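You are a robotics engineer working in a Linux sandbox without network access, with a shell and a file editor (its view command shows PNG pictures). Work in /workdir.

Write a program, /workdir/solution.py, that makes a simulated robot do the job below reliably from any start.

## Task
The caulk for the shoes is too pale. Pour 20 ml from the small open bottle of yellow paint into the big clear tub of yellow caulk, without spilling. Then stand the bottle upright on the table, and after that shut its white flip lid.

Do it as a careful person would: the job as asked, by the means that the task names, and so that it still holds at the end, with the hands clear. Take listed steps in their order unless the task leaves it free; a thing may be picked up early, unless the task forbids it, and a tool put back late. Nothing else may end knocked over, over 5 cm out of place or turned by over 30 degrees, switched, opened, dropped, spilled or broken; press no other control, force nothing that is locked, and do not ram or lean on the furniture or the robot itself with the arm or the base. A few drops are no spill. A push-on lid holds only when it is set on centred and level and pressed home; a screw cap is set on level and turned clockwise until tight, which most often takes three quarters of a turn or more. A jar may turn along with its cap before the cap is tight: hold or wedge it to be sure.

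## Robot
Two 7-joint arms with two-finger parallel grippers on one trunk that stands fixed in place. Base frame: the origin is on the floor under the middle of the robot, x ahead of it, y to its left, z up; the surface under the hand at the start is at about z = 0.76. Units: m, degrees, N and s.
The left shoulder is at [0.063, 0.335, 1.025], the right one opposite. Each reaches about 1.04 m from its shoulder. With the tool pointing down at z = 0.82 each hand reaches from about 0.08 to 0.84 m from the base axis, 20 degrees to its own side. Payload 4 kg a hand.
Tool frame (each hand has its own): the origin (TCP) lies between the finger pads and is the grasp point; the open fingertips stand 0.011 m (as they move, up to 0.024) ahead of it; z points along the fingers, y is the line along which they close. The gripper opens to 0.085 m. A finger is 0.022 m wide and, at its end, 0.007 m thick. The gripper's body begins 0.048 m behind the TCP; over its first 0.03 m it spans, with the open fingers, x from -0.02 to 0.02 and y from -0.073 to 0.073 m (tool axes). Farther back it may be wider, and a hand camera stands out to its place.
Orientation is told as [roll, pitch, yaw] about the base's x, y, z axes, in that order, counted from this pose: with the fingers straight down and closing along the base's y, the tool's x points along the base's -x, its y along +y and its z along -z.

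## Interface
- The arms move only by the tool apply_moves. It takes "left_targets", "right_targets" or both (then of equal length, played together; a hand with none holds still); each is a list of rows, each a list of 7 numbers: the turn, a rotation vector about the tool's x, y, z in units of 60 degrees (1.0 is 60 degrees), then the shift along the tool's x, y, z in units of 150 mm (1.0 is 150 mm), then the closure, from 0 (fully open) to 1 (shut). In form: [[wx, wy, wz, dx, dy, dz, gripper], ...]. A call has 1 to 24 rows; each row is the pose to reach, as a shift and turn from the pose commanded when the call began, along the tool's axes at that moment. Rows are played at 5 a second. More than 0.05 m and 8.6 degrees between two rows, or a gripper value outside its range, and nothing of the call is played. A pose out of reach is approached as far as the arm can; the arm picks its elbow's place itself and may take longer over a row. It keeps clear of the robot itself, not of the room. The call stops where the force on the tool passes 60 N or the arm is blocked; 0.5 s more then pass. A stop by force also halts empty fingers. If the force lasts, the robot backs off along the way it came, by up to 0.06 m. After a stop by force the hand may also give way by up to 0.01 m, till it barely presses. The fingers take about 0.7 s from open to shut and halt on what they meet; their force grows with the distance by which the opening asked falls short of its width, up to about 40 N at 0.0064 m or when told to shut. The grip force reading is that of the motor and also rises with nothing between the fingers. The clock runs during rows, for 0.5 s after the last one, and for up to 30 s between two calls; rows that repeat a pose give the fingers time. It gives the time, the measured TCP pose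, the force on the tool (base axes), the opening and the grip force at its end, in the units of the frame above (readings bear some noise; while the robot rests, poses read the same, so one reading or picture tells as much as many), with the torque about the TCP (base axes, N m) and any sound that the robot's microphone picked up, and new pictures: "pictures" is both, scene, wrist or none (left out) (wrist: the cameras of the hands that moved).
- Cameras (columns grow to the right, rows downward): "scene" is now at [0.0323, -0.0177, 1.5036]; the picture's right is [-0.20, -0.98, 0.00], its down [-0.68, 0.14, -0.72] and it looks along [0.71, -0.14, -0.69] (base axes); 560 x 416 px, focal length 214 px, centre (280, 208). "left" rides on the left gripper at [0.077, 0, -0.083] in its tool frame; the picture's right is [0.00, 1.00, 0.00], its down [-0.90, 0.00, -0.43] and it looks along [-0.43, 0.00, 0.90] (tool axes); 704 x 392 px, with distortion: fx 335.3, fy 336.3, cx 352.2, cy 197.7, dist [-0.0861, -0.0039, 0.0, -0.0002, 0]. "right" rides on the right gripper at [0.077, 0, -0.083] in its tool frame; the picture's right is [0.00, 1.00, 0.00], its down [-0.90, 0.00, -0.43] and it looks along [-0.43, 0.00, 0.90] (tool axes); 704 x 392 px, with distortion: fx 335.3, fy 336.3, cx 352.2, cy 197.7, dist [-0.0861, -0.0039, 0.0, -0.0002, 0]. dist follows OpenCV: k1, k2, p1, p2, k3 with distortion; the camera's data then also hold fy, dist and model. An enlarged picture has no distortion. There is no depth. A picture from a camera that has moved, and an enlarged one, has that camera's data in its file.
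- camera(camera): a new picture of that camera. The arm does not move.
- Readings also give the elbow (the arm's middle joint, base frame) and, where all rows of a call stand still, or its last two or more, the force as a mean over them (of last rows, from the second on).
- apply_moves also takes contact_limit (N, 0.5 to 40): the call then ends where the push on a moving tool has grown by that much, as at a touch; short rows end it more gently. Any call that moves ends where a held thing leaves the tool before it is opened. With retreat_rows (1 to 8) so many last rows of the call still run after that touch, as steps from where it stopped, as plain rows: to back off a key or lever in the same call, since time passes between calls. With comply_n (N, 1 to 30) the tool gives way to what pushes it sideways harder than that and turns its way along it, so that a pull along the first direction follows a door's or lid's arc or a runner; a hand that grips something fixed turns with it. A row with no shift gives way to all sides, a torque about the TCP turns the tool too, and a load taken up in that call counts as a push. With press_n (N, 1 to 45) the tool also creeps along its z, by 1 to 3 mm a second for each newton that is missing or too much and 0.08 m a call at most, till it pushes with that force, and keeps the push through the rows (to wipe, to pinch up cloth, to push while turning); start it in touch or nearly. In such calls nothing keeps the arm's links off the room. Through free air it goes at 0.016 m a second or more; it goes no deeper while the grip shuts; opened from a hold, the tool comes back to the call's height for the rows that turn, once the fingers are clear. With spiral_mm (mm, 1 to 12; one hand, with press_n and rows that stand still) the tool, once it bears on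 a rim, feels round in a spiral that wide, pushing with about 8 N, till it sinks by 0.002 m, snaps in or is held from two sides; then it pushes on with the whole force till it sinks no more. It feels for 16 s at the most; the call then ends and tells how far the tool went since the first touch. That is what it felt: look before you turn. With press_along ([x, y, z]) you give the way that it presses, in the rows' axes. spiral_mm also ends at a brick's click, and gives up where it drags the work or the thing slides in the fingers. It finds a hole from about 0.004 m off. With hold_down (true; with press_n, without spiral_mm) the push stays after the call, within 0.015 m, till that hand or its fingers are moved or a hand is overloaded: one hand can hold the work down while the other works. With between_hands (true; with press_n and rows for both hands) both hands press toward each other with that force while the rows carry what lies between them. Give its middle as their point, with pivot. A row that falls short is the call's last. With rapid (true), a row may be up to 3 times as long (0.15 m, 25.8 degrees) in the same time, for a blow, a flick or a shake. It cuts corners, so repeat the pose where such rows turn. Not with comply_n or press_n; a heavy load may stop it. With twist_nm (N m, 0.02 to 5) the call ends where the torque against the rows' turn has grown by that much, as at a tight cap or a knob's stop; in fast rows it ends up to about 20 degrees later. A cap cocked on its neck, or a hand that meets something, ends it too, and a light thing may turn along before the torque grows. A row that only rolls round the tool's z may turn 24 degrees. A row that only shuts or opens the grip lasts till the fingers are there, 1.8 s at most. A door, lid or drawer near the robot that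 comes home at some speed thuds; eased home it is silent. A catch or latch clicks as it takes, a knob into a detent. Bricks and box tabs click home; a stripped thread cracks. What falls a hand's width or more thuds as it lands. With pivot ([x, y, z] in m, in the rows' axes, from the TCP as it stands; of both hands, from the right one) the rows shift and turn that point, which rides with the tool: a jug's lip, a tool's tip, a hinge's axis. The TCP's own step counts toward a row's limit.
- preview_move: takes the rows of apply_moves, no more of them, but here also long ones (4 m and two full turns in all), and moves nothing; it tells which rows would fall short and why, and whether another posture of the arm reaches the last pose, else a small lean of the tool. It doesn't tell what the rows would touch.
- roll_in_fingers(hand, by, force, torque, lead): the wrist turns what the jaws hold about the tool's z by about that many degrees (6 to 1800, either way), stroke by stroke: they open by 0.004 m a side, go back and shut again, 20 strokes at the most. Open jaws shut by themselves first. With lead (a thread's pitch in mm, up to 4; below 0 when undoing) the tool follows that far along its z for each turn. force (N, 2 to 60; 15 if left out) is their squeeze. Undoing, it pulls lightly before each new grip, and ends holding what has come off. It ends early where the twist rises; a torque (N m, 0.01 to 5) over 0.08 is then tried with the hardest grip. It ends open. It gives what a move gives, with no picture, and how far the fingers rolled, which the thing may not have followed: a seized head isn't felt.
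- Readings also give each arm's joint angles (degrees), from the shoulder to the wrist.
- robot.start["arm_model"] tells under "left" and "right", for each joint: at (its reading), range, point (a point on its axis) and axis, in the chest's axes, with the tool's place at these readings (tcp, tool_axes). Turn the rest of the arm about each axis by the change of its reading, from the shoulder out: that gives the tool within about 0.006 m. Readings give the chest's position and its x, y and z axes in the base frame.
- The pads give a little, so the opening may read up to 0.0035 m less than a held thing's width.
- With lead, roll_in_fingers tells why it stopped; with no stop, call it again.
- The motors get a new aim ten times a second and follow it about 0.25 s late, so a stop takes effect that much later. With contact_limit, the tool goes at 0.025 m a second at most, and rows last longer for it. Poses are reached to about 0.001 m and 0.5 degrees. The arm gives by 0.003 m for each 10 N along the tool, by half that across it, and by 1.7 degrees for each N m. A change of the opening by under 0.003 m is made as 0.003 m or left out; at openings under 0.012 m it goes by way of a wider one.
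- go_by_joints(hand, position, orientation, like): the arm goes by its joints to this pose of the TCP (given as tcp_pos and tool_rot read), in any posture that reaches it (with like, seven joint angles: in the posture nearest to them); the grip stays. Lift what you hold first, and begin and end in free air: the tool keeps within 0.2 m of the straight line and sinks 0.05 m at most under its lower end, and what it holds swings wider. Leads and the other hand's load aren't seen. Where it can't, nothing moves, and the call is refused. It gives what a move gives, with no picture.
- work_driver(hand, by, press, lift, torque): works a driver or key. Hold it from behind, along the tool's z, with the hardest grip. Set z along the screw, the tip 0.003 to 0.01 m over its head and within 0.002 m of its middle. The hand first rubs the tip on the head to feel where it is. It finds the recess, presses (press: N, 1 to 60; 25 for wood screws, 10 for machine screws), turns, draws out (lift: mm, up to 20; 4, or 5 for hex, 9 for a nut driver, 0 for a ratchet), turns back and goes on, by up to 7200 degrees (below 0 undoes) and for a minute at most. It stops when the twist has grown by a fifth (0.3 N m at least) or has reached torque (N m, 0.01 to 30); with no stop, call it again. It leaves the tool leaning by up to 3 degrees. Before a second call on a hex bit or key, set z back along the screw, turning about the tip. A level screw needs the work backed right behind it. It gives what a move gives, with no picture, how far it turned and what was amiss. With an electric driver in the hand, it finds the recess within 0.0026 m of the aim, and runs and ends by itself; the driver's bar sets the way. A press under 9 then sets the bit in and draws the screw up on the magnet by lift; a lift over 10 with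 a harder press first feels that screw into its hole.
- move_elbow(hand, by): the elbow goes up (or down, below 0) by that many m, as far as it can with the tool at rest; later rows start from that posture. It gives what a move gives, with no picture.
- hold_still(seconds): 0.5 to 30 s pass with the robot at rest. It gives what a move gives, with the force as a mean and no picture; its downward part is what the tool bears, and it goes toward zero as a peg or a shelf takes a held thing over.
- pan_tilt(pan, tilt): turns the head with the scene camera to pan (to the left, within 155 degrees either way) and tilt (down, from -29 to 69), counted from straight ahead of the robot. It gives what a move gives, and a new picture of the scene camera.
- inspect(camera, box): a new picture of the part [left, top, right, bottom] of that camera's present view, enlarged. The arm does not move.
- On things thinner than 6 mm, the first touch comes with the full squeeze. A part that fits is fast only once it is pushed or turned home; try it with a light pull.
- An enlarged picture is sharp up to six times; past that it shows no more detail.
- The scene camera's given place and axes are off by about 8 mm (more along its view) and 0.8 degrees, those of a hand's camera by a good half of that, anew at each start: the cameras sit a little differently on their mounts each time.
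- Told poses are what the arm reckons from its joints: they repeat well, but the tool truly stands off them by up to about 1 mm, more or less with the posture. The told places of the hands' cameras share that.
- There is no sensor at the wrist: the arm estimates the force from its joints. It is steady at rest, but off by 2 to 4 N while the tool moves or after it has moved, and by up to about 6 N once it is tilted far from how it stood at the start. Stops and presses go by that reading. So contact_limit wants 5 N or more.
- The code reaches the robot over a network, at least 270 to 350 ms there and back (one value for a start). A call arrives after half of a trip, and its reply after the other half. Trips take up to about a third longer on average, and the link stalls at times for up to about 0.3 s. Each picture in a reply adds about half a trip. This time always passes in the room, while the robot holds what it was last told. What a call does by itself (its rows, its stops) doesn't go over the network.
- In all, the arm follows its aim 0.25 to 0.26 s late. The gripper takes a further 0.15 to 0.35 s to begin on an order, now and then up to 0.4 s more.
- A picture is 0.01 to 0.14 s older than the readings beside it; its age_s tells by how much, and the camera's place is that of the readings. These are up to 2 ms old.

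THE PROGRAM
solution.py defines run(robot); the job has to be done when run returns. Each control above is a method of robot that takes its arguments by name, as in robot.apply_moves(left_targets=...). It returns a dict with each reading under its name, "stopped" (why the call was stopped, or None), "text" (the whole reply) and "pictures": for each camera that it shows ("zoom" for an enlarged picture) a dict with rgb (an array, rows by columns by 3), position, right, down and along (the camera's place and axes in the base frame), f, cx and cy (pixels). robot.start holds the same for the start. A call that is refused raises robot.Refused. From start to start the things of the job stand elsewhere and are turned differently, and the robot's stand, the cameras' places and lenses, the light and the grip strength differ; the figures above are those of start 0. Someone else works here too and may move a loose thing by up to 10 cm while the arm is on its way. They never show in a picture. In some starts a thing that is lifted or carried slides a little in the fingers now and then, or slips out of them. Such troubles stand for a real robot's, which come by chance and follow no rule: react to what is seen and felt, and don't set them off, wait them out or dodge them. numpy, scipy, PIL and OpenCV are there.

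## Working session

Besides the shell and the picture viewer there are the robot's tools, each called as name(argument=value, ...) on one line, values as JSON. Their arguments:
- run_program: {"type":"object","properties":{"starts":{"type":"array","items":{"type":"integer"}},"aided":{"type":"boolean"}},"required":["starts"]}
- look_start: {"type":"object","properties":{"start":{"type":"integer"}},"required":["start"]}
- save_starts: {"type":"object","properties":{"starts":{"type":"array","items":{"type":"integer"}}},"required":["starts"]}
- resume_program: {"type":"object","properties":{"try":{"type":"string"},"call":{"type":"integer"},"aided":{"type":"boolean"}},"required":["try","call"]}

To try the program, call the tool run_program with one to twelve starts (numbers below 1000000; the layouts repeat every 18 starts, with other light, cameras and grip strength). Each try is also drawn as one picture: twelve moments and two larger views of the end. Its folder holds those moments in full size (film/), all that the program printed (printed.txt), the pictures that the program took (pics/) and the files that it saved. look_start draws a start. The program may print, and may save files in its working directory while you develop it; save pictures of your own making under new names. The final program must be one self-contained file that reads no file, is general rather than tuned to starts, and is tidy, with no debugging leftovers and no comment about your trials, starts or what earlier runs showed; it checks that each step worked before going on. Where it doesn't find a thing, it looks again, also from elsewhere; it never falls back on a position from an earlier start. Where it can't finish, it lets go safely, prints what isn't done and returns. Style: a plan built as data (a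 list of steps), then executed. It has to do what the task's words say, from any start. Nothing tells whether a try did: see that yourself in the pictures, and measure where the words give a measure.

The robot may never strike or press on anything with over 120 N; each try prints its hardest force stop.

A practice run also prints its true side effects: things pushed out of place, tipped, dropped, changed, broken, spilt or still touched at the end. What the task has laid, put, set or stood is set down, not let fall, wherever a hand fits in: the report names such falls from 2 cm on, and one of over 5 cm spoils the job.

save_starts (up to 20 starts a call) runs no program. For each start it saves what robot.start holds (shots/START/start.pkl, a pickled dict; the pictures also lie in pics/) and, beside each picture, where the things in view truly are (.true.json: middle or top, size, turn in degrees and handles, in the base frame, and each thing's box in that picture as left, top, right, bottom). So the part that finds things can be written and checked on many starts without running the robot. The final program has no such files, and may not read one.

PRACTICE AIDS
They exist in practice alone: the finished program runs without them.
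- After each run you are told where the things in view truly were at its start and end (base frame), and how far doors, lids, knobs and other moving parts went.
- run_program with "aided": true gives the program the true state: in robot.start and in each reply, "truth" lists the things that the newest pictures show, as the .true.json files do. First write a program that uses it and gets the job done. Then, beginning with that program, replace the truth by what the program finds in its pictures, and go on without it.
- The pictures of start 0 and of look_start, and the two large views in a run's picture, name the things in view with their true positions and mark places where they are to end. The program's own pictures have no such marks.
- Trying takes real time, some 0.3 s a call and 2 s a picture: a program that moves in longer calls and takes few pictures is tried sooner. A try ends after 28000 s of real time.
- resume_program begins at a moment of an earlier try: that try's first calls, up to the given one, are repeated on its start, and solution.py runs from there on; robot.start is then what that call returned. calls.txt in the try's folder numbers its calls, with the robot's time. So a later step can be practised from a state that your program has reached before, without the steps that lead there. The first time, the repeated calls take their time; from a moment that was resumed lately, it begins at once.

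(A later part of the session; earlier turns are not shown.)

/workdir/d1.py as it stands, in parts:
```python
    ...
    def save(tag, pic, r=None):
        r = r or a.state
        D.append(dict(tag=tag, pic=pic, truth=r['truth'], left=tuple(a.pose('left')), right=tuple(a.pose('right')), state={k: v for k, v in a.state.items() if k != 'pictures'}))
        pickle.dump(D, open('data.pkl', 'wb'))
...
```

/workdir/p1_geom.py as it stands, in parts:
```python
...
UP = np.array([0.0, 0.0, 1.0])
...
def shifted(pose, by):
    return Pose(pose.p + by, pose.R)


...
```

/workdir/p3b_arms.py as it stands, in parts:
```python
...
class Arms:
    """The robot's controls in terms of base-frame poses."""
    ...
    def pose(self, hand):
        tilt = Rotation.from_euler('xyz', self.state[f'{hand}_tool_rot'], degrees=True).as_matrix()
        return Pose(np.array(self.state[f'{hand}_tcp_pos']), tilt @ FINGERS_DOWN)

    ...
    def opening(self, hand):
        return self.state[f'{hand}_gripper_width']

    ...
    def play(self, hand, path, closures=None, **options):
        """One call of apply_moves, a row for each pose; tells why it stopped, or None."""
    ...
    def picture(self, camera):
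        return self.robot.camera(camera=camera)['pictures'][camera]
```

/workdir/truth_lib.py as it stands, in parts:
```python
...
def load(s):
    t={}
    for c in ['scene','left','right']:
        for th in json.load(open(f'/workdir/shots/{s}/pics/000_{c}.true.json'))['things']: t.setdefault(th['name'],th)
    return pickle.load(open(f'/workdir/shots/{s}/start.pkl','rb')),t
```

```bash
cd /workdir; cat p3_plan.py; cat p3b_arms.py
```

```text
# ---------------------------------------------------------------- choosing poses and postures

GRIP_HEIGHT = 0.055
APPROACH = 0.075
CARRY_Z, TRAVEL_Z = 0.99, 1.05
WORK_DIP = 20
SHUT_TIP = 0.024

# Balls (x, y, z, radius in the tool frame) that cover a hand from its fingers to the wrist.
HAND_BALLS = np.array(
    [[0, s * y, z, r] for s in (-1, 1) for y, z, r in ((0.04, 0.003, 0.014), (0.045, -0.025, 0.018), (0.051, -0.06, 0.022))]
    + [[0, 0, -0.065, 0.025], [0.077, 0, -0.095, 0.026], [0.055, 0.025, -0.155, 0.028], [0.055, -0.025, -0.155, 0.028]]
    + [[0, 0, z, 0.045] for z in (-0.105, -0.145, -0.19, -0.24, -0.3)])
LINK_RADIUS = 0.055

# Postures (degrees) to start a search from: elbow up, turned in and out, the wrist bent either way.
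SEEDS = [[0, 50, 0, 110, 30, -55, -20], [25, 55, 30, 110, 40, -70, -45], [-20, 50, -35, 110, 60, -55, -20],
         [15, 50, -35, 110, -40, -60, 45], [0, 55, 0, 100, 90, -60, -60], [35, 30, 20, 105, -70, 40, 80]]


def hand_balls(pose):
    return HAND_BALLS[:, :3] @ pose.R.T + pose.p, HAND_BALLS[:, 3]


def arm_balls(pose, joints):
    """Balls over the hand, the forearm and the outer half of the upper arm."""
    centres, radii = hand_balls(pose)
    shoulder, elbow, wrist = joints[1], joints[3], joints[5]
    links = np.vstack([np.linspace(wrist, elbow, 6), np.linspace(elbow, (elbow + shoulder) / 2, 4)[1:]])
    return np.vstack([centres, links]), np.concatenate([radii, np.full(len(links), LINK_RADIUS)])


def tub_points(tub):
    """Points on the tub's wall and over its mouth."""
    angles = np.linspace(0, 2 * math.pi, 60, endpoint=False)
    ring = np.column_stack([TUB_HALF_AXES[0] * np.cos(angles), TUB_HALF_AXES[1] * np.sin(angles), 0 * angles])
    wall = [ring * (0.8 + 0.2 * share) + UP * TUB_HEIGHT * share for share in np.linspace(0.1, 1, 10)]
    mouth = [ring * share + UP * TUB_HEIGHT for share in (0.2, 0.5, 0.75)]
    return np.vstack(wall + mouth) @ tub.R.T + tub.p


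class Room:
    """What the arms must keep off: the table and a cloud of points."""

    def __init__(self, *clouds):
        self.tree = cKDTree(np.vstack(clouds))

    def gap(self, centres, radii):
        return min((self.tree.query(centres)[0] - radii).min(), (centres[:, 2] - radii).min() - TABLE_Z + 0.01)

    def hand_gap(self, poses):
        balls = [hand_balls(pose) for pose in poses]
        return self.gap(np.vstack([centres for centres, _ in balls]), np.concatenate([radii for _, radii in balls]))


def ease(kinematics, room, path, q, straight_wrist_ok=False):
    """How comfortably an arm follows a path from posture q (1 is ample, 0 is not at all), and its last posture."""
    worst = 1.0
    for pose in path:
        found = kinematics.solve(pose, q, rounds=8)
        if found is None or np.abs(found[0] - q).max() > math.radians(45):
            return -1.0, q
        q, joints = found
        to_limits = math.degrees(min((q - kinematics.low).min(), (kinematics.high - q).min()))
        wrist_bend = 1.0 if straight_wrist_ok else 0.25 + abs(math.degrees(q[5])) / 60
        elbow_height = (joints[3, 2] - TABLE_Z - 0.12) / 0.2
        worst = min(worst, to_limits / 12, wrist_bend, elbow_height, room.gap(*arm_balls(pose, joints)) / 0.035)
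        if worst <= 0:
            break
    return worst, q


def best_posture(kinematics, room, poses, straight_wrist_ok=False):
    """The posture at the first of the poses from which the rest are easiest to follow: (ease, posture)."""
    path = poses[:1] + through(poses, 0.06, 15)
    best = (-1.0, None)
    for seed in SEEDS:
        found = kinematics.solve(poses[0], np.radians(seed))
        if found is not None:
            score = ease(kinematics, room, path, found[0], straight_wrist_ok)[0]
            if score > best[0]:
                best = (score, found[0])
            if score >= 1:
                break
    return best


def pick(options, rate, what, good=0.9, least=0.15):
    """The first option that rates well, else the best one; `rate` gives (ease, detail)."""
    best = (least, None, None)
    for option in options:
        score, detail = rate(option)
        if score > best[0]:
            best = (score, option, detail)
        if score >= good:
            break
    if best[1] is None:
        raise Trouble(f'found no safe way to {what}')
    return best[1:]


def grip_pose(xy, azimuth, dip):
    return Pose(np.array([xy[0], xy[1], TABLE_Z + GRIP_HEIGHT]), aim(azimuth, dip))


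def way_in(grip):
    """From above, down to a spot behind the bottle and on to the grip."""
    ready = backed_off(grip, APPROACH)
    return [at_height(ready, TRAVEL_Z), ready, grip]


def way_over(start, end, z):
    return [at_height(start, z), at_height(end, z), end]


def lid_stroke(bottle, dip):
    """Poses of shut fingers that come under the open lid, swing it over and end just above it."""
    axes = aim(azimuth_of(bottle.R[:, 0]) + 180, dip)
    tips = [(0.075, 0.09), (0.062, 0.002), (0.047, 0.004), (0.040, 0.010), (0.035, 0.014), (0.028, 0.018),
            (0.020, 0.021), (0.012, 0.022), (0.004, 0.021), (-0.002, 0.018)]
    return [backed_off(Pose(bottle.p + bottle.R @ [out, 0, BOTTLE_HEIGHT + up], axes), SHUT_TIP) for out, up in tips]


def pouring_pose(tub, held, azimuth, tilt):
    """The tool's pose with the cap over the tub's middle and the bottle tipped to the hand's left."""
    facing = azimuth_of(held.R.T[:, 2])
    bottle = Pose(np.zeros(3), turn(heading(azimuth), -tilt) @ turn(UP, azimuth - facing))
    tool = compose(bottle, invert(held))
    cap = bottle.R[:, 2] * BOTTLE_HEIGHT
    return at_height(shifted(tool, tub.p - cap - 0.008 * heading(azimuth + 90)), CARRY_Z)


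def watching_pose(tub, azimuth):
    """A pose from which the helper's camera looks steeply down into the tub."""
    return Pose(tub.p + UP * 0.36 - 0.17 * heading(azimuth), aim(azimuth, 45))


# ---------------------------------------------------------------- moving

class Arms:
    """The robot's controls in terms of base-frame poses."""

    def __init__(self, robot):
        self.robot = robot
        self.state = robot.start
        self.kinematics = {hand: Kinematics(robot.start, hand) for hand in (HOLDER, HELPER)}
        self.aimed = {hand: self.pose(hand) for hand in (HOLDER, HELPER)}
        self.closure = {hand: 0.0 for hand in (HOLDER, HELPER)}
        self.heard = ''

    def pose(self, hand):
        tilt = Rotation.from_euler('xyz', self.state[f'{hand}_tool_rot'], degrees=True).as_matrix()
        return Pose(np.array(self.state[f'{hand}_tcp_pos']), tilt @ FINGERS_DOWN)

    def joints(self, hand):
        return np.radians(self.state[f'{hand}_joint angles'])

    def opening(self, hand):
        return self.state[f'{hand}_gripper_width']

    def body(self, hand):
        """Points that stand for an arm in the other arm's way."""
        tool, joints, _ = self.kinematics[hand].forward(self.joints(hand))
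        centres, radii = arm_balls(tool, joints)
        return np.vstack([centres + radii[:, None] * side for side in np.vstack([np.eye(3), -np.eye(3)])])

    def call(self, control, **arguments):
        """Runs a control that gives readings; a refusal comes back as a stop."""
        try:
            self.state = getattr(self.robot, control)(**arguments)
        except self.robot.Refused as refusal:
            self.state = dict(self.robot.hold_still(seconds=0.5), stopped=f'refused: {refusal}')
        self.heard += ' '.join(line for line in self.state['text'].splitlines() if line.startswith('heard'))
        return self.state

    def rest(self, seconds):
        return self.call('hold_still', seconds=seconds)

    def is_at(self, hand, pose, distance, degrees):
        now = self.pose(hand)
        return np.linalg.norm(now.p - pose.p) < distance and np.linalg.norm(turn_between(now.R, pose.R)) < degrees

    def play(self, hand, path, closures=None, **options):
        """One call of apply_moves, a row for each pose; tells why it stopped, or None."""
        origin = invert(self.aimed[hand])
        closures = closures or [self.closure[hand]] * len(path)
        rows = []
        for pose, closure in zip(path, closures):
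            change = compose(origin, pose)
            row = np.concatenate([turn_between(np.eye(3), change.R) / 60, change.p / 0.15, [closure]])
            rows.append(np.round(row, 6).tolist())
        stopped = self.call('apply_moves', **{f'{hand}_targets': rows}, **options)['stopped']
        self.closure[hand] = closures[-1]
        arrived = not stopped and self.is_at(hand, path[-1], 0.004, 1.5)
        self.aimed[hand] = path[-1] if arrived else self.pose(hand)
        return stopped

    def move(self, hand, *goals, step=0.035, degrees=7.0, rows=24):
        """Straight lines through the goals; the hand has to get there."""
        for _ in range(3):
            path = through([self.aimed[hand], *goals], step, degrees)
            for first in range(0, len(path), rows):
                part = path[first:first + rows]
                stopped = self.play(hand, part)
                if stopped or not self.is_at(hand, part[-1], 0.012, 3.0):
                    raise Trouble(f'the {hand} arm did not get through: {stopped or "it fell short"}')
            if self.is_at(hand, goals[-1], 0.004, 1.5):
                return
            goals = goals[-1:]

    def set_fingers(self, hand, closure):
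        self.play(hand, [self.aimed[hand]], [closure])

    def travel(self, hand, goal, posture):
        """Up to free air, then by the joints to a goal there."""
        if self.pose(hand).p[2] < TRAVEL_Z - 0.01:
            self.move(hand, at_height(self.aimed[hand], TRAVEL_Z))
        orientation = Rotation.from_matrix(goal.R @ FINGERS_DOWN).as_euler('xyz', degrees=True)
        stopped = self.call('go_by_joints', hand=hand, position=goal.p.tolist(), orientation=orientation.tolist(),
                            like=np.degrees(posture).tolist())['stopped']
        arrived = not stopped and self.is_at(hand, goal, 0.004, 1.5)
        self.aimed[hand] = goal if arrived else self.pose(hand)
        if not arrived:
            self.move(hand, goal)

    def picture(self, camera):
        return self.robot.camera(camera=camera)['pictures'][camera]
```

```bash
cd /workdir; cat d1.py; cat truth_lib.py; cat mont.py; ls runs; ls runs/019_start24 runs/019_start24/pics
```

```text
def truth(reply, name):
    for th in reply['truth']:
        if th['name'] == name: return th
def project(pic, P):
    d = np.atleast_2d(P) - pic['position']
    z = d @ pic['along']
    x, y = d @ pic['right'] / z, d @ pic['down'] / z
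    g = 1 + pic['dist'][0] * (x*x+y*y) if 'dist' in pic else 1
    return np.column_stack([pic['cx'] + pic['f'] * x*g, pic['cy'] + pic['f'] * y*g])
def run(robot):
    import pickle
    a = Arms(robot); D = []
    def save(tag, pic, r=None):
        r = r or a.state
        D.append(dict(tag=tag, pic=pic, truth=r['truth'], left=tuple(a.pose('left')), right=tuple(a.pose('right')), state={k: v for k, v in a.state.items() if k != 'pictures'}))
        pickle.dump(D, open('data.pkl', 'wb'))
    def snap(tag, cam):
        r = robot.camera(camera=cam); save(tag, r['pictures'][cam], r); return r['pictures'][cam]
    for c in ('scene', 'left', 'right'): save('start_' + c, robot.start['pictures'][c])
    empty = Room([[9, 9, 9]])
    for hand, s in (('left', 1), ('right', -1)):
        g = Pose(np.array([0.50, 0.27 * s, 1.10]), aim(-55 * s, 35))
        a.travel(hand, g, best_posture(a.kinematics[hand], empty, [g])[1])
    snap('survey_left', 'left'); snap('survey_right', 'right')
    r = a.call('pan_tilt', pan=0, tilt=50); save('survey_scene', r['pictures']['scene'])
    t = truth(r, 'ice cream tub'); tub = standing(t['centre'], t['yaw'])
    room = Room(tub_points(tub))
    g = watching_pose(tub, 70)
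    a.travel('right', g, best_posture(a.kinematics['right'], room, [g], True)[1])
    snap('watch', 'right')
    t = truth(a.state, 'paint bottle') or truth(r, 'paint bottle'); B = t['centre']
    (az, dip), q = pick([(-65, 28), (-75, 28), (-90, 28), (-50, 28)], lambda o: best_posture(a.kinematics['left'], room, way_in(grip_pose(B, *o))), 'grip')
    w = way_in(grip_pose(B, az, dip))
    a.travel('left', w[0], q)
    a.set_fingers('left', 0.3)
    snap('high', 'left')
    a.move('left', shifted(w[1], UP * 0.04)); pic = snap('mid', 'left')
    def zoom(tag, pic):
        c = project(pic, [B[0], B[1], 0.86])[0]
        box = [int(c[0] - 140), int(max(0, c[1] - 90)), int(c[0] + 140), int(max(0, c[1] - 90)) + 156]
        save(tag, robot.inspect(camera='left', box=box)['pictures']['zoom'])
    zoom('mid_zoom', pic)
    a.move('left', w[1]); pic = snap('ready', 'left')
    t = truth(a.state, 'paint bottle')
    if math.dist(t['centre'], B) > 0.005:
        print('MOVED', B, t['centre']); return
    a.move('left', w[2], step=0.02); snap('at', 'left')
    t = truth(a.state, 'paint bottle')
    if math.dist(t['centre'], B) > 0.005:
        print('MOVED2', B, t['centre']); return
    W = []
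    for i in range(8):
        a.set_fingers('left', 0.72)
        if i == 0: snap('shut', 'left')
        up = shifted(w[2], UP * 0.0025)
        a.play('left', [up] * 7); f0 = np.array(a.state['left_mean force']); t0 = a.state['time_s']; z = a.pose('left').p[2]
        a.play('left', [up], [0.55]); op = a.opening('left'); k = a.state.get('left_mean force')
        a.rest(0.6); f1 = np.array(a.state['left_mean force'])
        W.append(np.r_[f1 - f0, a.state['time_s'] - t0, (z - w[2].p[2]) * 1000].round(2).tolist())
        a.play('left', [w[2]])
    a.set_fingers('left', 1.0); snap('reshut', 'left')
    print(az, dip, op, k, W)
    try:
        a.move('left', at_height(w[2], CARRY_Z), step=0.025); snap('lifted', 'left')
        over = pouring_pose(tub, compose(invert(w[2]), standing(B, 0)), -90, 0)
        a.move('left', over, step=0.025); snap('over', 'left'); snap('watch2', 'right')
        a.move('left', at_height(w[2], CARRY_Z), shifted(w[2], UP * 0.015), step=0.025); snap('back', 'left')
    except Trouble as e:
        print(e, a.state['text'][:300]); snap('trouble', 'left'); snap('trouble_scene', 'scene')
import json,pickle
import numpy as np
def load(s):
    t={}
    for c in ['scene','left','right']:
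        for th in json.load(open(f'/workdir/shots/{s}/pics/000_{c}.true.json'))['things']: t.setdefault(th['name'],th)
    return pickle.load(open(f'/workdir/shots/{s}/start.pkl','rb')),t
import sys
from PIL import Image, ImageDraw
out,cols,scale=sys.argv[1],int(sys.argv[2]),float(sys.argv[3])
ims=[Image.open(f).convert('RGB') for f in sys.argv[4:]]
w=int(max(i.width for i in ims)*scale);h=int(max(i.height for i in ims)*scale)
W=Image.new('RGB',(w*cols,h*((len(ims)+cols-1)//cols)))
for k,i in enumerate(ims):
    i=i.resize((int(i.width*scale),int(i.height*scale)),Image.LANCZOS)
    ImageDraw.Draw(i).text((3,3),'/'.join(sys.argv[4+k].split('/')[-3::2]),fill=(255,0,0))
    W.paste(i,(w*(k%cols),h*(k//cols)))
W.save(out)
002_start1
003_start0
004_start0
005_start0
006_start0
007_start0
008_start0
009_start0
010_start0
011_start0
012_start0
013_start0
014_start0
015_start0
015_start1
015_start10
015_start2
016_start0
017_start0
018_start6
019_start18
019_start19
019_start21
019_start22
019_start23
019_start24
019_start25
019_start26
019_start27
019_start31
019_start32
019_start33
runs/019_start24:
calls.txt
data.pkl
film
film.png
pics
printed.txt
solution.py

runs/019_start24/pics:
000_left.json
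000_left.png
000_right.json
000_right.png
000_scene.json
000_scene.png
005_left.json
005_left.png
006_right.json
006_right.png
007_scene.json
007_scene.png
009_right.json
009_right.png
013_left.json
013_left.png
015_left.json
015_left.png
016_zoom.json
016_zoom.png
019_left.json
019_left.png
021_left.json
021_left.png
024_left.json
024_left.png
075_left.json
075_left.png
078_left.json
078_left.png
080_left.json
080_left.png
081_right.json
081_right.png
084_left.json
084_left.png
085_scene.json
085_scene.png
```

```bash
cd /workdir; cat runs/019_start24/printed.txt | cut -c1-900; tail -14 runs/019_start24/calls.txt | cut -c1-200; python3 mont.py pics/m1.png 3 0.7 runs/019_start24/pics/{024_left,075_left,078_left,080_left,081_right,084_left,085_scene,009_right,019_left}.png
```

```text
-65 28 0.0384 [0.03, -3.89, 4.72] [[-0.13, 0.24, 0.49, 3.4, 2.0], [-0.01, -0.05, 0.58, 2.9, 2.3], [-0.01, -0.02, 0.56, 3.2, 2.1], [0.13, -0.32, 0.8, 2.8, 2.0], [0.05, 0.01, 0.56, 3.0, 2.0], [-0.03, -0.03, 0.49, 2.9, 2.4], [0.09, 0.01, 0.56, 2.9, 2.1], [0.11, -0.35, 0.67, 2.9, 2.0]]
the left arm did not get through: it fell short time_s: 119.6
left_tcp_pos: [0.6687, 0.0815, 0.8586]
left_tool_rot: [-3.0, 63.9, 111.9]
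left_force: [-4.6, 3.4, 39.1]
left_wrist_torque: [-0.56, -0.7, 1.29]
left_gripper_width: 0.0248
left_gripper_force: 27.8
left_joint angles: [17.2, 57.1, 28.4, 98.2, 71.2, -75.1, -35.3]
left_elbow: [0.4011, 0.2311
55 101.6 s apply_moves
56 103.0 s apply_moves
57 104.5 s hold_still
58 105.5 s apply_moves
59 107.0 s apply_moves
60 107.3 s camera
61 109.7 s apply_moves
62 110.1 s camera
63 113.7 s apply_moves
64 114.0 s camera
65 114.5 s camera
66 119.6 s apply_moves
67 119.9 s camera
68 120.4 s camera
```

View /workdir/pics/m1.png

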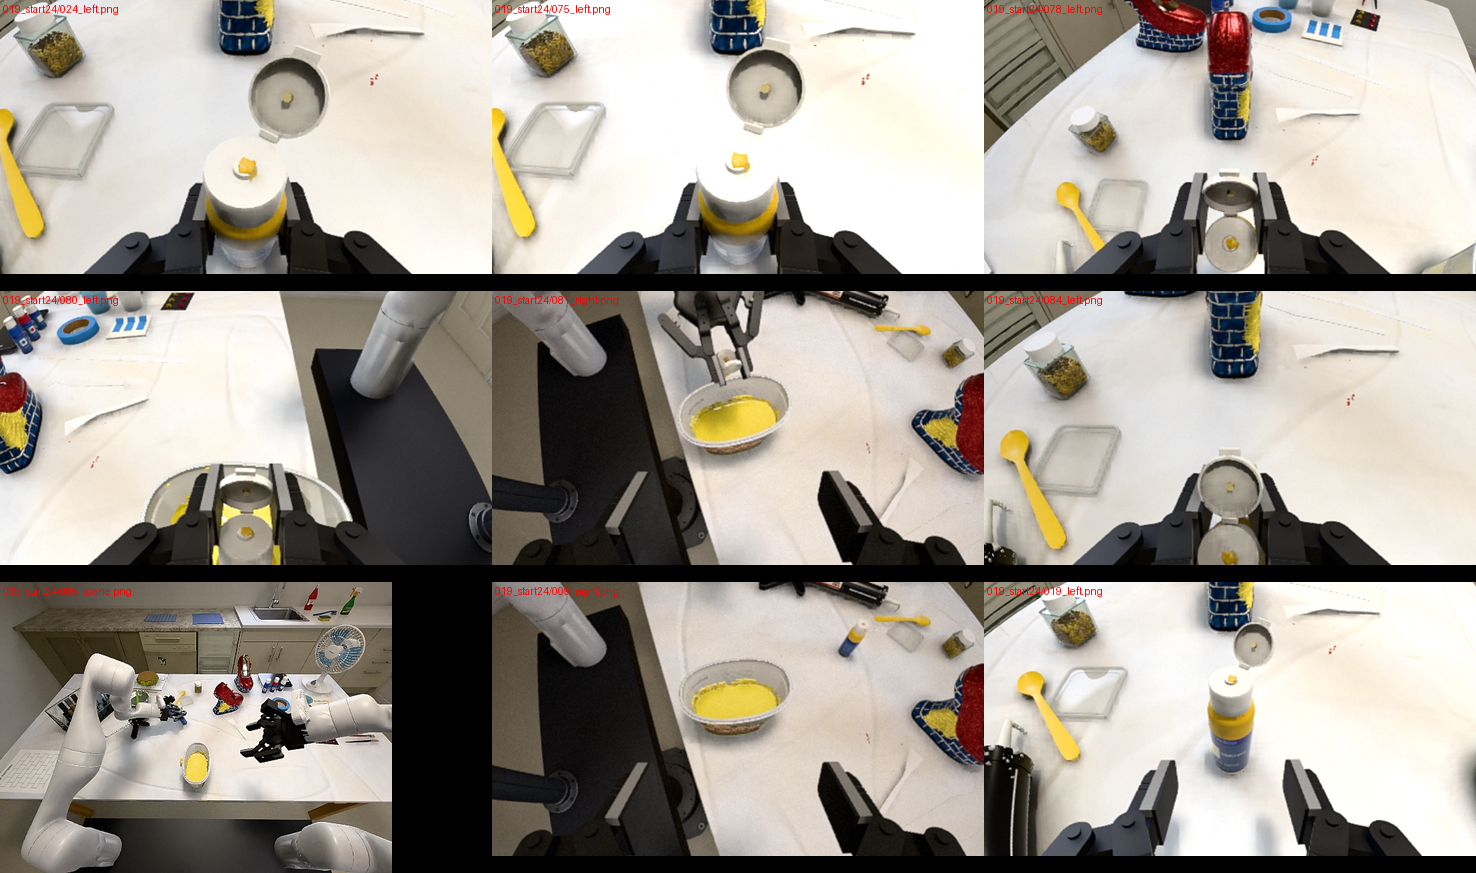

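```bash
cd /workdir; cat > t4.py <<'EOF'
import pickle,glob,numpy as np
exec(open('p1_geom.py').read())
import sys
for f in sorted(glob.glob('runs/019_*/data.pkl')):
    D=pickle.load(open(f,'rb'))
    print(f)
    for d in D:
        if d['tag'] in ('at','shut','reshut','lifted','over','back','trouble'):
            t=[x for x in d['truth'] if x['name']=='paint bottle']
            if not t: print(d['tag'],'none'); continue
            t=t[0]; p,R=d['left']
            c=np.array(t['centre']) if len(t['centre'])==3 else np.r_[t['centre'],t.get('top',0)]
            print('  ',d['tag'],'dz %.4f'%(c[2]-p[2]),'fwd %.4f'%((c-p)[:2]@R[:2,2]/np.linalg.norm(R[:2,2])),'tilt',t.get('tilt'),'yaw',t.get('yaw'),'w',d['state']['left_gripper_width'],'F',d['state']['left_gripper_force'])
print(t)
EOF
python3 t4.py | grep -v -E '  (at|shut) '
```

```text
runs/019_start18/data.pkl
   reshut dz -0.0041 fwd 0.0023 tilt 0 yaw 2.0 w 0.0304 F 23.5
   lifted dz -0.0040 fwd 0.0019 tilt 0 yaw 2.0 w 0.0304 F 23.8
   over dz -0.0040 fwd 0.0021 tilt 0 yaw -23.0 w 0.0304 F 23.9
   back dz -0.0045 fwd 0.0015 tilt 0 yaw 2.0 w 0.0304 F 23.6
runs/019_start19/data.pkl
   reshut dz -0.0039 fwd 0.0004 tilt 0 yaw 114.0 w 0.0324 F 25.2
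   lifted dz -0.0038 fwd -0.0003 tilt 0 yaw 114.0 w 0.0324 F 24.8
   over dz -0.0039 fwd 0.0000 tilt 0 yaw 89.0 w 0.0324 F 25.1
   back dz -0.0041 fwd 0.0001 tilt 0 yaw 115.0 w 0.0324 F 25.3
runs/019_start21/data.pkl
   reshut dz -0.0040 fwd 0.0055 tilt 0 yaw 67.0 w 0.0304 F 41.7
   lifted dz -0.0057 fwd 0.0023 tilt 3 yaw 67.0 w 0.0304 F 42.2
   over dz -0.0087 fwd 0.0000 tilt 6 yaw 67.0 w 0.03 F 41.1
   back dz -0.0082 fwd -0.0001 tilt 6 yaw 67.0 w 0.03 F 41.7
runs/019_start22/data.pkl
   reshut dz -0.0042 fwd -0.0008 tilt 0 yaw 163.0 w 0.0317 F 25.0
   lifted dz -0.0040 fwd -0.0010 tilt 0 yaw 163.0 w 0.0317 F 24.5
   over dz -0.0046 fwd -0.0002 tilt 0 yaw 148.0 w 0.0317 F 25.0
   back dz -0.0042 fwd -0.0008 tilt 0 yaw 163.0 w 0.0317 F 24.3
runs/019_start23/data.pkl
   reshut dz -0.0045 fwd -0.0012 tilt 0 yaw 74.0 w 0.0312 F 35.1
   lifted dz -0.0044 fwd -0.0014 tilt 0 yaw 74.0 w 0.0312 F 34.6
   over dz -0.0048 fwd -0.0006 tilt 0 yaw 74.0 w 0.0312 F 35.1
   back dz -0.0055 fwd -0.0011 tilt 0 yaw 74.0 w 0.0312 F 34.5
runs/019_start24/data.pkl
   reshut dz -0.0042 fwd 0.0015 tilt 0 yaw -178.0 w 0.0304 F 41.7
   lifted dz -0.0628 fwd 0.0010 tilt 13 yaw -157.0 w 0.0268 F 41.8
   over dz -0.0519 fwd -0.0344 tilt 27 yaw 178.0 w 0.0268 F 41.8
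   trouble dz -0.0466 fwd -0.0132 tilt 19 yaw -162.0 w 0.0248 F 27.8
runs/019_start25/data.pkl
   reshut dz -0.0042 fwd 0.0001 tilt 0 yaw -165.0 w 0.0316 F 25.5
   lifted dz -0.0041 fwd 0.0005 tilt 0 yaw -165.0 w 0.0316 F 25.7
   over dz -0.0038 fwd 0.0004 tilt 0 yaw -165.0 w 0.0316 F 25.8
   back dz -0.0043 fwd -0.0001 tilt 0 yaw -165.0 w 0.0316 F 25.8
runs/019_start26/data.pkl
   reshut dz -0.0043 fwd 0.0018 tilt 0 yaw -133.0 w 0.0304 F 43.6
   lifted dz -0.0051 fwd 0.0001 tilt 1 yaw -133.0 w 0.0304 F 44.3
   over dz -0.0070 fwd -0.0023 tilt 4 yaw -157.0 w 0.0301 F 43.6
   back dz -0.0091 fwd -0.0081 tilt 9 yaw -133.0 w 0.0301 F 43.2
runs/019_start27/data.pkl
   reshut dz -0.0043 fwd 0.0009 tilt 0 yaw 2.0 w 0.0305 F 25.7
   lifted dz -0.0038 fwd 0.0014 tilt 0 yaw 2.0 w 0.0305 F 25.7
   over dz -0.0045 fwd 0.0012 tilt 0 yaw -23.0 w 0.0305 F 26.2
   back dz -0.0043 fwd 0.0008 tilt 0 yaw 2.0 w 0.0305 F 25.6
runs/019_start31/data.pkl
   reshut dz -0.0044 fwd 0.0028 tilt 0 yaw 92.0 w 0.0304 F 29.0
   lifted dz -0.0043 fwd 0.0020 tilt 0 yaw 92.0 w 0.0304 F 28.7
   over dz -0.0052 fwd 0.0037 tilt 1 yaw 67.0 w 0.0304 F 28.9
   back dz -0.0044 fwd 0.0031 tilt 0 yaw 92.0 w 0.0304 F 28.7
runs/019_start32/data.pkl
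   reshut dz -0.0041 fwd 0.0025 tilt 0 yaw 3.0 w 0.0304 F 27.0
   lifted dz -0.0054 fwd 0.0028 tilt 0 yaw 3.0 w 0.0304 F 26.7
   over dz -0.0048 fwd 0.0018 tilt 0 yaw -22.0 w 0.0304 F 26.9
   back dz -0.0035 fwd 0.0021 tilt 0 yaw 3.0 w 0.0304 F 26.4
runs/019_start33/data.pkl
   reshut dz -0.0042 fwd -0.0003 tilt 0 yaw 153.0 w 0.0308 F 41.5
   lifted dz -0.0035 fwd 0.0002 tilt 0 yaw 155.0 w 0.0304 F 41.5
   over dz -0.0044 fwd -0.0005 tilt 0 yaw 155.0 w 0.0304 F 42.1
   back dz -0.0050 fwd -0.0003 tilt 0 yaw 156.0 w 0.0304 F 41.5
{'name': 'paint bottle', 'centre': [0.684, 0.011, 0.826], 'size': [0.033, 0.033, 0.102], 'yaw': 156.0, 'tilt': 0, 'foot_top_z': [0.775, 0.877]}
```

```bash
cd /workdir; cat > t5.py <<'EOF'
import pickle,glob,numpy as np
for f in sorted(glob.glob('runs/019_*/data.pkl')):
    D=pickle.load(open(f,'rb'))
    first={}
    out=[]
    for d in D:
        for t in d['truth']:
            if 'centre' not in t: continue
            k=t['name']; c=np.array(t['centre'][:2])
            if k in first and np.linalg.norm(c-first[k])>0.012 and not (k in('paint bottle','flip lid') and d['tag'] in('lifted','over','watch2','back','trouble','trouble_scene')):
                out.append((d['tag'],k,first[k].tolist(),c.tolist())); first[k]=c
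            first.setdefault(k,c)
    print(f,out, sorted(first))
EOF
python3 t5.py | cut -c1-400; cat e7.py | head -30; cat tab.py | head
```

```text
runs/019_start18/data.pkl [] ['caulked platform shoe', 'caulking gun', 'clear square lid', 'flip lid', 'foil dish', 'gun trigger', 'half-used caulk cartridge', 'ice cream tub', 'jar cap', 'paint bottle', 'plastic spatula', 'plastic spoon', 'plunger rod', 'release tab', 'shoe strap', 'square bead jar']
runs/019_start19/data.pkl [('lifted', 'shoe strap', [0.845, -0.246], [1.067, -0.377]), ('over', 'shoe strap', [1.067, -0.377], [0.845, -0.246])] ['caulked platform shoe', 'caulking gun', 'clear square lid', 'flip lid', 'gun trigger', 'half-used caulk cartridge', 'ice cream tub', 'jar cap', 'paint bottle', 'plastic spatula', 'plastic spoon', 'plunger rod', 'release tab', 'shoe strap', 'square bead 
runs/019_start21/data.pkl [] ['caulked platform shoe', 'caulking gun', 'clear square lid', 'flip lid', 'foil dish', 'gun trigger', 'half-used caulk cartridge', 'ice cream tub', 'jar cap', 'paint bottle', 'plastic spatula', 'plastic spoon', 'plunger rod', 'release tab', 'shoe strap', 'square bead jar']
runs/019_start22/data.pkl [('at', 'shoe strap', [0.795, -0.196], [1.017, -0.327]), ('shut', 'shoe strap', [1.017, -0.327], [0.795, -0.196]), ('shut', 'shoe strap', [0.795, -0.196], [1.017, -0.327]), ('reshut', 'shoe strap', [1.017, -0.327], [0.795, -0.196]), ('reshut', 'shoe strap', [0.795, -0.196], [1.017, -0.327]), ('lifted', 'shoe strap', [1.017, -0.327], [0.795, -0.196]), ('lifted', 'shoe stra
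runs/019_start23/data.pkl [] ['caulked platform shoe', 'caulking gun', 'clear square lid', 'flip lid', 'gun trigger', 'half-used caulk cartridge', 'ice cream tub', 'jar cap', 'paint bottle', 'plastic spatula', 'plastic spoon', 'plunger rod', 'release tab', 'shoe strap', 'square bead jar']
runs/019_start24/data.pkl [('over', 'ice cream tub', [0.353, 0.021], [0.346, 0.005])] ['caulked platform shoe', 'caulking gun', 'clear square lid', 'flip lid', 'foil dish', 'gun trigger', 'half-used caulk cartridge', 'ice cream tub', 'jar cap', 'paint bottle', 'plastic spatula', 'plastic spoon', 'plunger rod', 'release tab', 'shoe strap', 'square bead jar', 'stirring stick']
runs/019_start25/data.pkl [('survey_left', 'hot glue stick', [0.65, 0.558], [0.662, 0.552]), ('survey_right', 'hot glue stick', [0.662, 0.552], [0.65, 0.558]), ('survey_right', 'hot glue stick', [0.65, 0.558], [0.662, 0.552]), ('survey_scene', 'hot glue stick', [0.662, 0.552], [0.65, 0.558]), ('survey_scene', 'hot glue stick', [0.65, 0.558], [0.662, 0.552]), ('watch', 'hot glue stick', [0.662, 0.5
runs/019_start26/data.pkl [('lifted', 'shoe strap', [0.795, -0.196], [1.017, -0.327]), ('over', 'shoe strap', [1.017, -0.327], [0.795, -0.196]), ('back', 'shoe strap', [0.795, -0.196], [1.017, -0.327])] ['caulked platform shoe', 'caulking gun', 'clear square lid', 'flip lid', 'gun trigger', 'half-used caulk cartridge', 'ice cream tub', 'jar cap', 'paint bottle', 'plastic spatula', 'plastic spoon',
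runs/019_start27/data.pkl [('survey_left', 'hot glue stick', [0.7, 0.508], [0.712, 0.502]), ('survey_left', 'wooden dowel', [0.65, 0.559], [0.629, 0.57]), ('survey_left', 'wooden dowel', [0.629, 0.57], [0.672, 0.549]), ('survey_right', 'hot glue stick', [0.712, 0.502], [0.7, 0.508]), ('survey_right', 'hot glue stick', [0.7, 0.508], [0.712, 0.502]), ('survey_right', 'wooden dowel', [0.672, 0.549], 
runs/019_start31/data.pkl [('lifted', 'shoe strap', [0.845, -0.196], [1.067, -0.327]), ('back', 'shoe strap', [1.067, -0.327], [0.845, -0.196])] ['caulked platform shoe', 'caulking gun', 'clear square lid', 'flip lid', 'gun trigger', 'half-used caulk cartridge', 'ice cream tub', 'jar cap', 'paint bottle', 'plastic spatula', 'plastic spoon', 'plunger rod', 'release tab', 'shoe strap', 'square bead 
runs/019_start32/data.pkl [('survey_left', 'hot glue stick', [0.65, 0.558], [0.662, 0.552]), ('survey_right', 'hot glue stick', [0.662, 0.552], [0.65, 0.558]), ('survey_right', 'hot glue stick', [0.65, 0.558], [0.662, 0.552]), ('survey_scene', 'hot glue stick', [0.662, 0.552], [0.65, 0.558]), ('survey_scene', 'hot glue stick', [0.65, 0.558], [0.662, 0.552]), ('watch', 'hot glue stick', [0.662, 0.5
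runs/019_start33/data.pkl [('survey_left', 'hot glue stick', [0.7, 0.558], [0.712, 0.552]), ('survey_right', 'hot glue stick', [0.712, 0.552], [0.7, 0.558]), ('survey_right', 'hot glue stick', [0.7, 0.558], [0.712, 0.552]), ('survey_scene', 'hot glue stick', [0.712, 0.552], [0.7, 0.558]), ('survey_scene', 'hot glue stick', [0.7, 0.558], [0.712, 0.552]), ('watch', 'hot glue stick', [0.712, 0.552], 
def run(robot):
    b = Bot(robot)
    t = truth(robot.start, 'paint bottle')
    B = np.array(t['centre']); G = np.array([B[0], B[1], 0.76 + 0.045])
    R = aim(-50, 25)
    b.joints('left', G - R[:, 2] * 0.10 + [0, 0, 0.1], R, like=[0, 55, -20, 110, 20, -35, 0])
    b.joints('right', [0.42, -0.2, 1.05], aim(55, 55), like=[0, 45, -20, 110, 20, -35, 0])
    b.play('left', b.line(b.pose('left'), (G - R[:, 2] * 0.08, R)), grip=0.3)
    b.play('left', b.line(b.pose('left'), (G, R), step=0.02))
    b.squeeze('left', 1.0, pictures='wrist')
    b.move('left', G + UP * 0.02)
    R = aim(-75, 25); G = np.array([0.58, 0.12, 0.805])
    b.move('left', G + UP * 0.02, R)
    b.move('left', G, R, step=0.005)
    b.squeeze('left', 0.5); b.squeeze('left', 1.0, pictures='wrist')
    t = truth(b.last, 'paint bottle'); print(t)
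    B = np.array(t['centre']); B[2] = 0.862
    h = heading(t['yaw'] + 90)
    R = aim(t['yaw'] - 90, 55)
    def tip(r, z): return B + h * r + UP * z - R[:, 2] * 0.024
    b.play('right', b.line(b.pose('right'), (tip(0.07, 0.08), R)), grip=1.0, pictures='wrist')
    b.move('right', tip(0.06, 0.005), R, pictures='both')
    def st(tag):
        r = b.last; l = truth(r, 'flip lid'); t = truth(r, 'paint bottle')
        print(tag, l and l['now'], t['tilt'], r['right_force'], r['left_force'], r['stopped'], r['text'].split('head pan')[1].split('\n')[1:], [x for x in r['text'].split('\n') if 'click' in x or 'sound' in x])
    for r, z in [(0.045, 0.006), (0.040, 0.010), (0.035, 0.014), (0.028, 0.018), (0.02, 0.021), (0.012, 0.022), (0.004, 0.021), (-0.002, 0.017), (-0.004, 0.013)]:
        b.play('right', [(tip(r, z), R)]); st((r, z))
    robot.camera(camera='left')
    for z in np.arange(0.011, -0.005, -0.002):
        b.play('right', [(tip(r, z), R)]); st(round(z, 3))
import json,pickle,sys,math
for s in range(18):
    t={}
    for c in ['scene','left','right']:
        for th in json.load(open(f'shots/{s}/pics/000_{c}.true.json'))['things']:
            t.setdefault(th['name'],th)
            if 'box' in th: t[th['name']].setdefault('seen',[]).append(c[0])
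    d=pickle.load(open(f'shots/{s}/start.pkl','rb'))
    b=t.get('paint bottle');u=t.get('ice cream tub');l=t.get('flip lid');sp=t.get('plastic spatula');tb=t['craft table']
    print(s,'B',b['centre'][:2],b['yaw'],b.get('seen'),'L',l and l['now'],'T',u['centre'][:2],u['yaw'],'d %.3f'%math.dist(b['centre'][:2],u['centre'][:2]),'S',sp and sp['centre'],'tab',tb['top'],tb['yaw'],b['size'],u['size'], [k for k in t if k not in('paint bottle','ice cream tub','flip lid','plastic spatula','craft table')])
```

```bash
cd /workdir; cat > d2.py <<'EOF'
def truth(reply, name):
    for th in reply['truth']:
        if th['name'] == name: return th
def run(robot):
    import pickle
    st = pickle.load(open('/workdir/shots/6/start.pkl', 'rb'))
    robot.start.setdefault('arm_model', st['arm_model'])
    a = Arms(robot); a.closure['left'] = 1.0
    p0 = a.pose('left')
    for i in range(1, 15):
        s = a.play('left', [shifted(p0, UP * 0.0125 * i)])
        t = truth(a.state, 'paint bottle')
        print(a.state['time_s'], s, round(a.pose('left').p[2] - p0.p[2], 4), t and (t['centre'], t['tilt']), a.opening('left'), a.state['left_gripper_force'], a.heard)
EOF
cat p1_geom.py p3_plan.py p3b_arms.py d2.py > solution.py; python3 -c "
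import pickle
st=pickle.load(open('shots/6/start.pkl','rb')); print(st.keys())"
```

```text
dict_keys(['stopped', 'text', 'time_s', 'left_tcp_pos', 'left_tool_rot', 'left_force', 'left_wrist_torque', 'left_gripper_width', 'left_gripper_force', 'left_joint angles', 'left_elbow', 'right_tcp_pos', 'right_tool_rot', 'right_force', 'right_wrist_torque', 'right_gripper_width', 'right_gripper_force', 'right_joint angles', 'right_elbow', 'chest position', 'chest axes', 'head pan, tilt', 'pictures', 'arm_model'])
```

resume_program(try="019_start24", call=60, aided=true)

```text
start 24: the program ran to its end; ended at 123 s after 14 calls; force stops 0; side effects: paint yellow is still touched; paint yellow lid is still touched; picture: runs/020_start24/film.png
truly, at the start (base frame, m): paint bottle middle [0.663, 0.087, 0.811], turned 170.0 degrees; ice cream tub middle [0.353, 0.021, 0.828], turned -12.0 degrees; craft table top [0.71, -0.025, 0.76], turned -90.0 degrees; flip lid middle [0.659, 0.061, 0.872], turned to 128.0 degrees (shut 0.0, open 150.0); plastic spatula middle [0.62, -0.233, 0.764], turned 27.0 degrees; shoe strap middle [0.795, -0.196, 0.892], turned to -58.0 degrees (shut -58.0, open 70.0)
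truly, at the end (base frame, m): paint bottle middle [0.662, 0.078, 0.923], turned -149.0 degrees; ice cream tub middle [0.353, 0.021, 0.828], turned -12.0 degrees; craft table top [0.71, -0.025, 0.76], turned -90.0 degrees; flip lid middle [0.671, 0.072, 0.988], turned to 129.3 degrees (shut 0.0, open 150.0); half-used caulk cartridge middle [0.784, 0.255, 0.788], turned -44.0 degrees; clear square lid middle [0.86, 0.08, 0.763], turned -68.0 degrees; caulking gun middle [0.701, 0.285, 0.782], turned -43.0 degrees; gun trigger middle [0.643, 0.315, 0.779], turned to -0.0 degrees (shut 0.0, open 42.0); plastic spoon middle [0.883, 0.125, 0.766], turned -20.0 degrees; shoe strap middle [0.795, -0.196, 0.892], turned to -58.0 degrees (shut -58.0, open 70.0); caulked platform shoe middle [0.791, -0.187, 0.866], turned -66.0 degrees; plunger rod middle [0.662, 0.373, 0.789], slid to 0.1072 (shut 0.0, open 0.2); jar cap middle [0.967, -0.002, 0.825], turned -88.0 degrees; release tab middle [0.643, 0.389, 0.789], turned to -0.0 degrees (shut 0.0, open 10.0); square bead jar middle [0.967, -0.002, 0.794], turned -88.0 degrees; plastic spatula middle [0.62, -0.233, 0.764], turned 27.0 degrees
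truly, parts that move: flip lid turns from 0 (shut) to 150 (open) degrees: 128 at the start, 124.7 to 129.3 on the way, 129.3 at the end; shoe strap turns from -58 (shut) to 70 (open) degrees: -58 at the start, -58 to -58 on the way, -58 at the end; gun trigger turns from 0 (shut) to 42 (open) degrees: -0 at the start, -0 to -0 on the way, -0 at the end; release tab turns from 0 (shut) to 10 (open) degrees: -0 at the start, -0 to -0 on the way, -0 at the end; plunger rod slides from 0 (shut) to 200 (open) mm: 107.2 at the start, 107.2 to 107.2 on the way, 107.2 at the end
108.7 None 0.0126 ([0.666, 0.082, 0.812], 7) 0.0304 15.5 
109.7 None 0.0256 ([0.666, 0.082, 0.825], 7) 0.0304 41.1 
110.8 None 0.0373 ([0.665, 0.081, 0.837], 7) 0.0304 41.7 
111.8 None 0.0503 ([0.665, 0.082, 0.849], 7) 0.0304 41.2 
113.0 None 0.063 ([0.661, 0.082, 0.813], 10) 0.0272 36.2 
114.1 None 0.0745 ([0.662, 0.082, 0.824], 10) 0.0272 42.0 
115.1 None 0.0873 ([0.662, 0.082, 0.837], 10) 0.0272 41.7 
116.2 None 0.1001 ([0.662, 0.082, 0.849], 11) 0.0272 42.1 
117.2 None 0.1123 ([0.662, 0.082, 0.862], 11) 0.0272 41.0 
118.2 None 0.1244 ([0.662, 0.081, 0.874], 11) 0.0272 41.8 
119.3 None 0.1374 ([0.662, 0.081, 0.887], 11) 0.0272 41.9 
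120.3 None 0.1494 ([0.661, 0.077, 0.898], 15) 0.0272 41.8 
121.4 None 0.1622 ([0.661, 0.077, 0.911], 15) 0.0272 42.3 
122.4 None 0.1741 ([0.662, 0.078, 0.923], 15) 0.0272 42.3
```

```bash
cd /workdir
cat > ds.py <<'EOF'
import pickle,glob,numpy as np
from PIL import Image, ImageDraw
STARTS=[18,19,21,22,23,24,25,26,27,31,32,33]
def data(s):
    return {d['tag']:d for d in pickle.load(open(f'/workdir/runs/019_start{s}/data.pkl','rb'))}
def tr(d,name):
    for t in d['truth']:
        if t['name']==name: return t
def montage(ims,cols,out,scale=1.0,labels=None):
    ims=[Image.fromarray(np.ascontiguousarray(i).astype(np.uint8)).convert('RGB') for i in ims]
    w=int(max(i.width for i in ims)*scale);h=int(max(i.height for i in ims)*scale)
    W=Image.new('RGB',(w*cols,h*((len(ims)+cols-1)//cols)))
    for k,i in enumerate(ims):
        i=i.resize((int(i.width*scale),int(i.height*scale)),Image.LANCZOS)
        if labels: ImageDraw.Draw(i).text((3,3),str(labels[k]),fill=(255,0,0))
        W.paste(i,(w*(k%cols),h*(k//cols)))
    W.save(out)
EOF
python3 -c "
from ds import *
ims=[];L=[]
for s in (18,22,26,32):
    D=data(s)
    for t in ('survey_left','survey_right','survey_scene','watch'):
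        ims.append(D[t]['pic']['rgb']);L.append(f'{s} {t}')
montage(ims,4,'pics/m1.png',0.68,L)
ims=[];L=[]
for s in STARTS:
    D=data(s); ims.append(D['ready']['pic']['rgb'][:, 200:500]);L.append(f\"{s} {tr(D['ready'],'paint bottle')['yaw']}\")
for s in STARTS:
    D=data(s); ims.append(D['shut']['pic']['rgb'][:, 200:500]);L.append(f\"{s} {[tr(D[k],'flip lid')['now'] for k in ('ready','shut')]}\")
montage(ims,6,'pics/m2.png',0.8,L)
print({k:(v if k!='rgb' else v.shape) for k,v in D['ready']['pic'].items()}); print({k:(v if k!='rgb' else v.shape) for k,v in D['mid_zoom']['pic'].items()})
"
```

```text
{'position': array([0.6847, 0.1141, 0.9563]), 'right': array([-1.    ,  0.0021, -0.0036]), 'down': array([ 0.0039,  0.8038, -0.5949]), 'along': array([ 0.0017, -0.5949, -0.8038]), 'f': 335.3, 'cx': 352.2, 'cy': 197.7, 'fy': 336.3, 'dist': array([-0.0861, -0.0039,  0.    , -0.0002,  0.    ]), 'model': 'radial', 'age_s': 0.026, 'rgb': (392, 704, 3)}
{'position': array([0.6847, 0.1147, 0.9963]), 'right': array([-1.    ,  0.0021, -0.0034]), 'down': array([ 0.0037,  0.8037, -0.5949]), 'along': array([ 0.0016, -0.5949, -0.8037]), 'f': 823.2, 'cx': 354.9, 'cy': 239.7, 'age_s': 0.016, 'rgb': (390, 704, 3)}
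```

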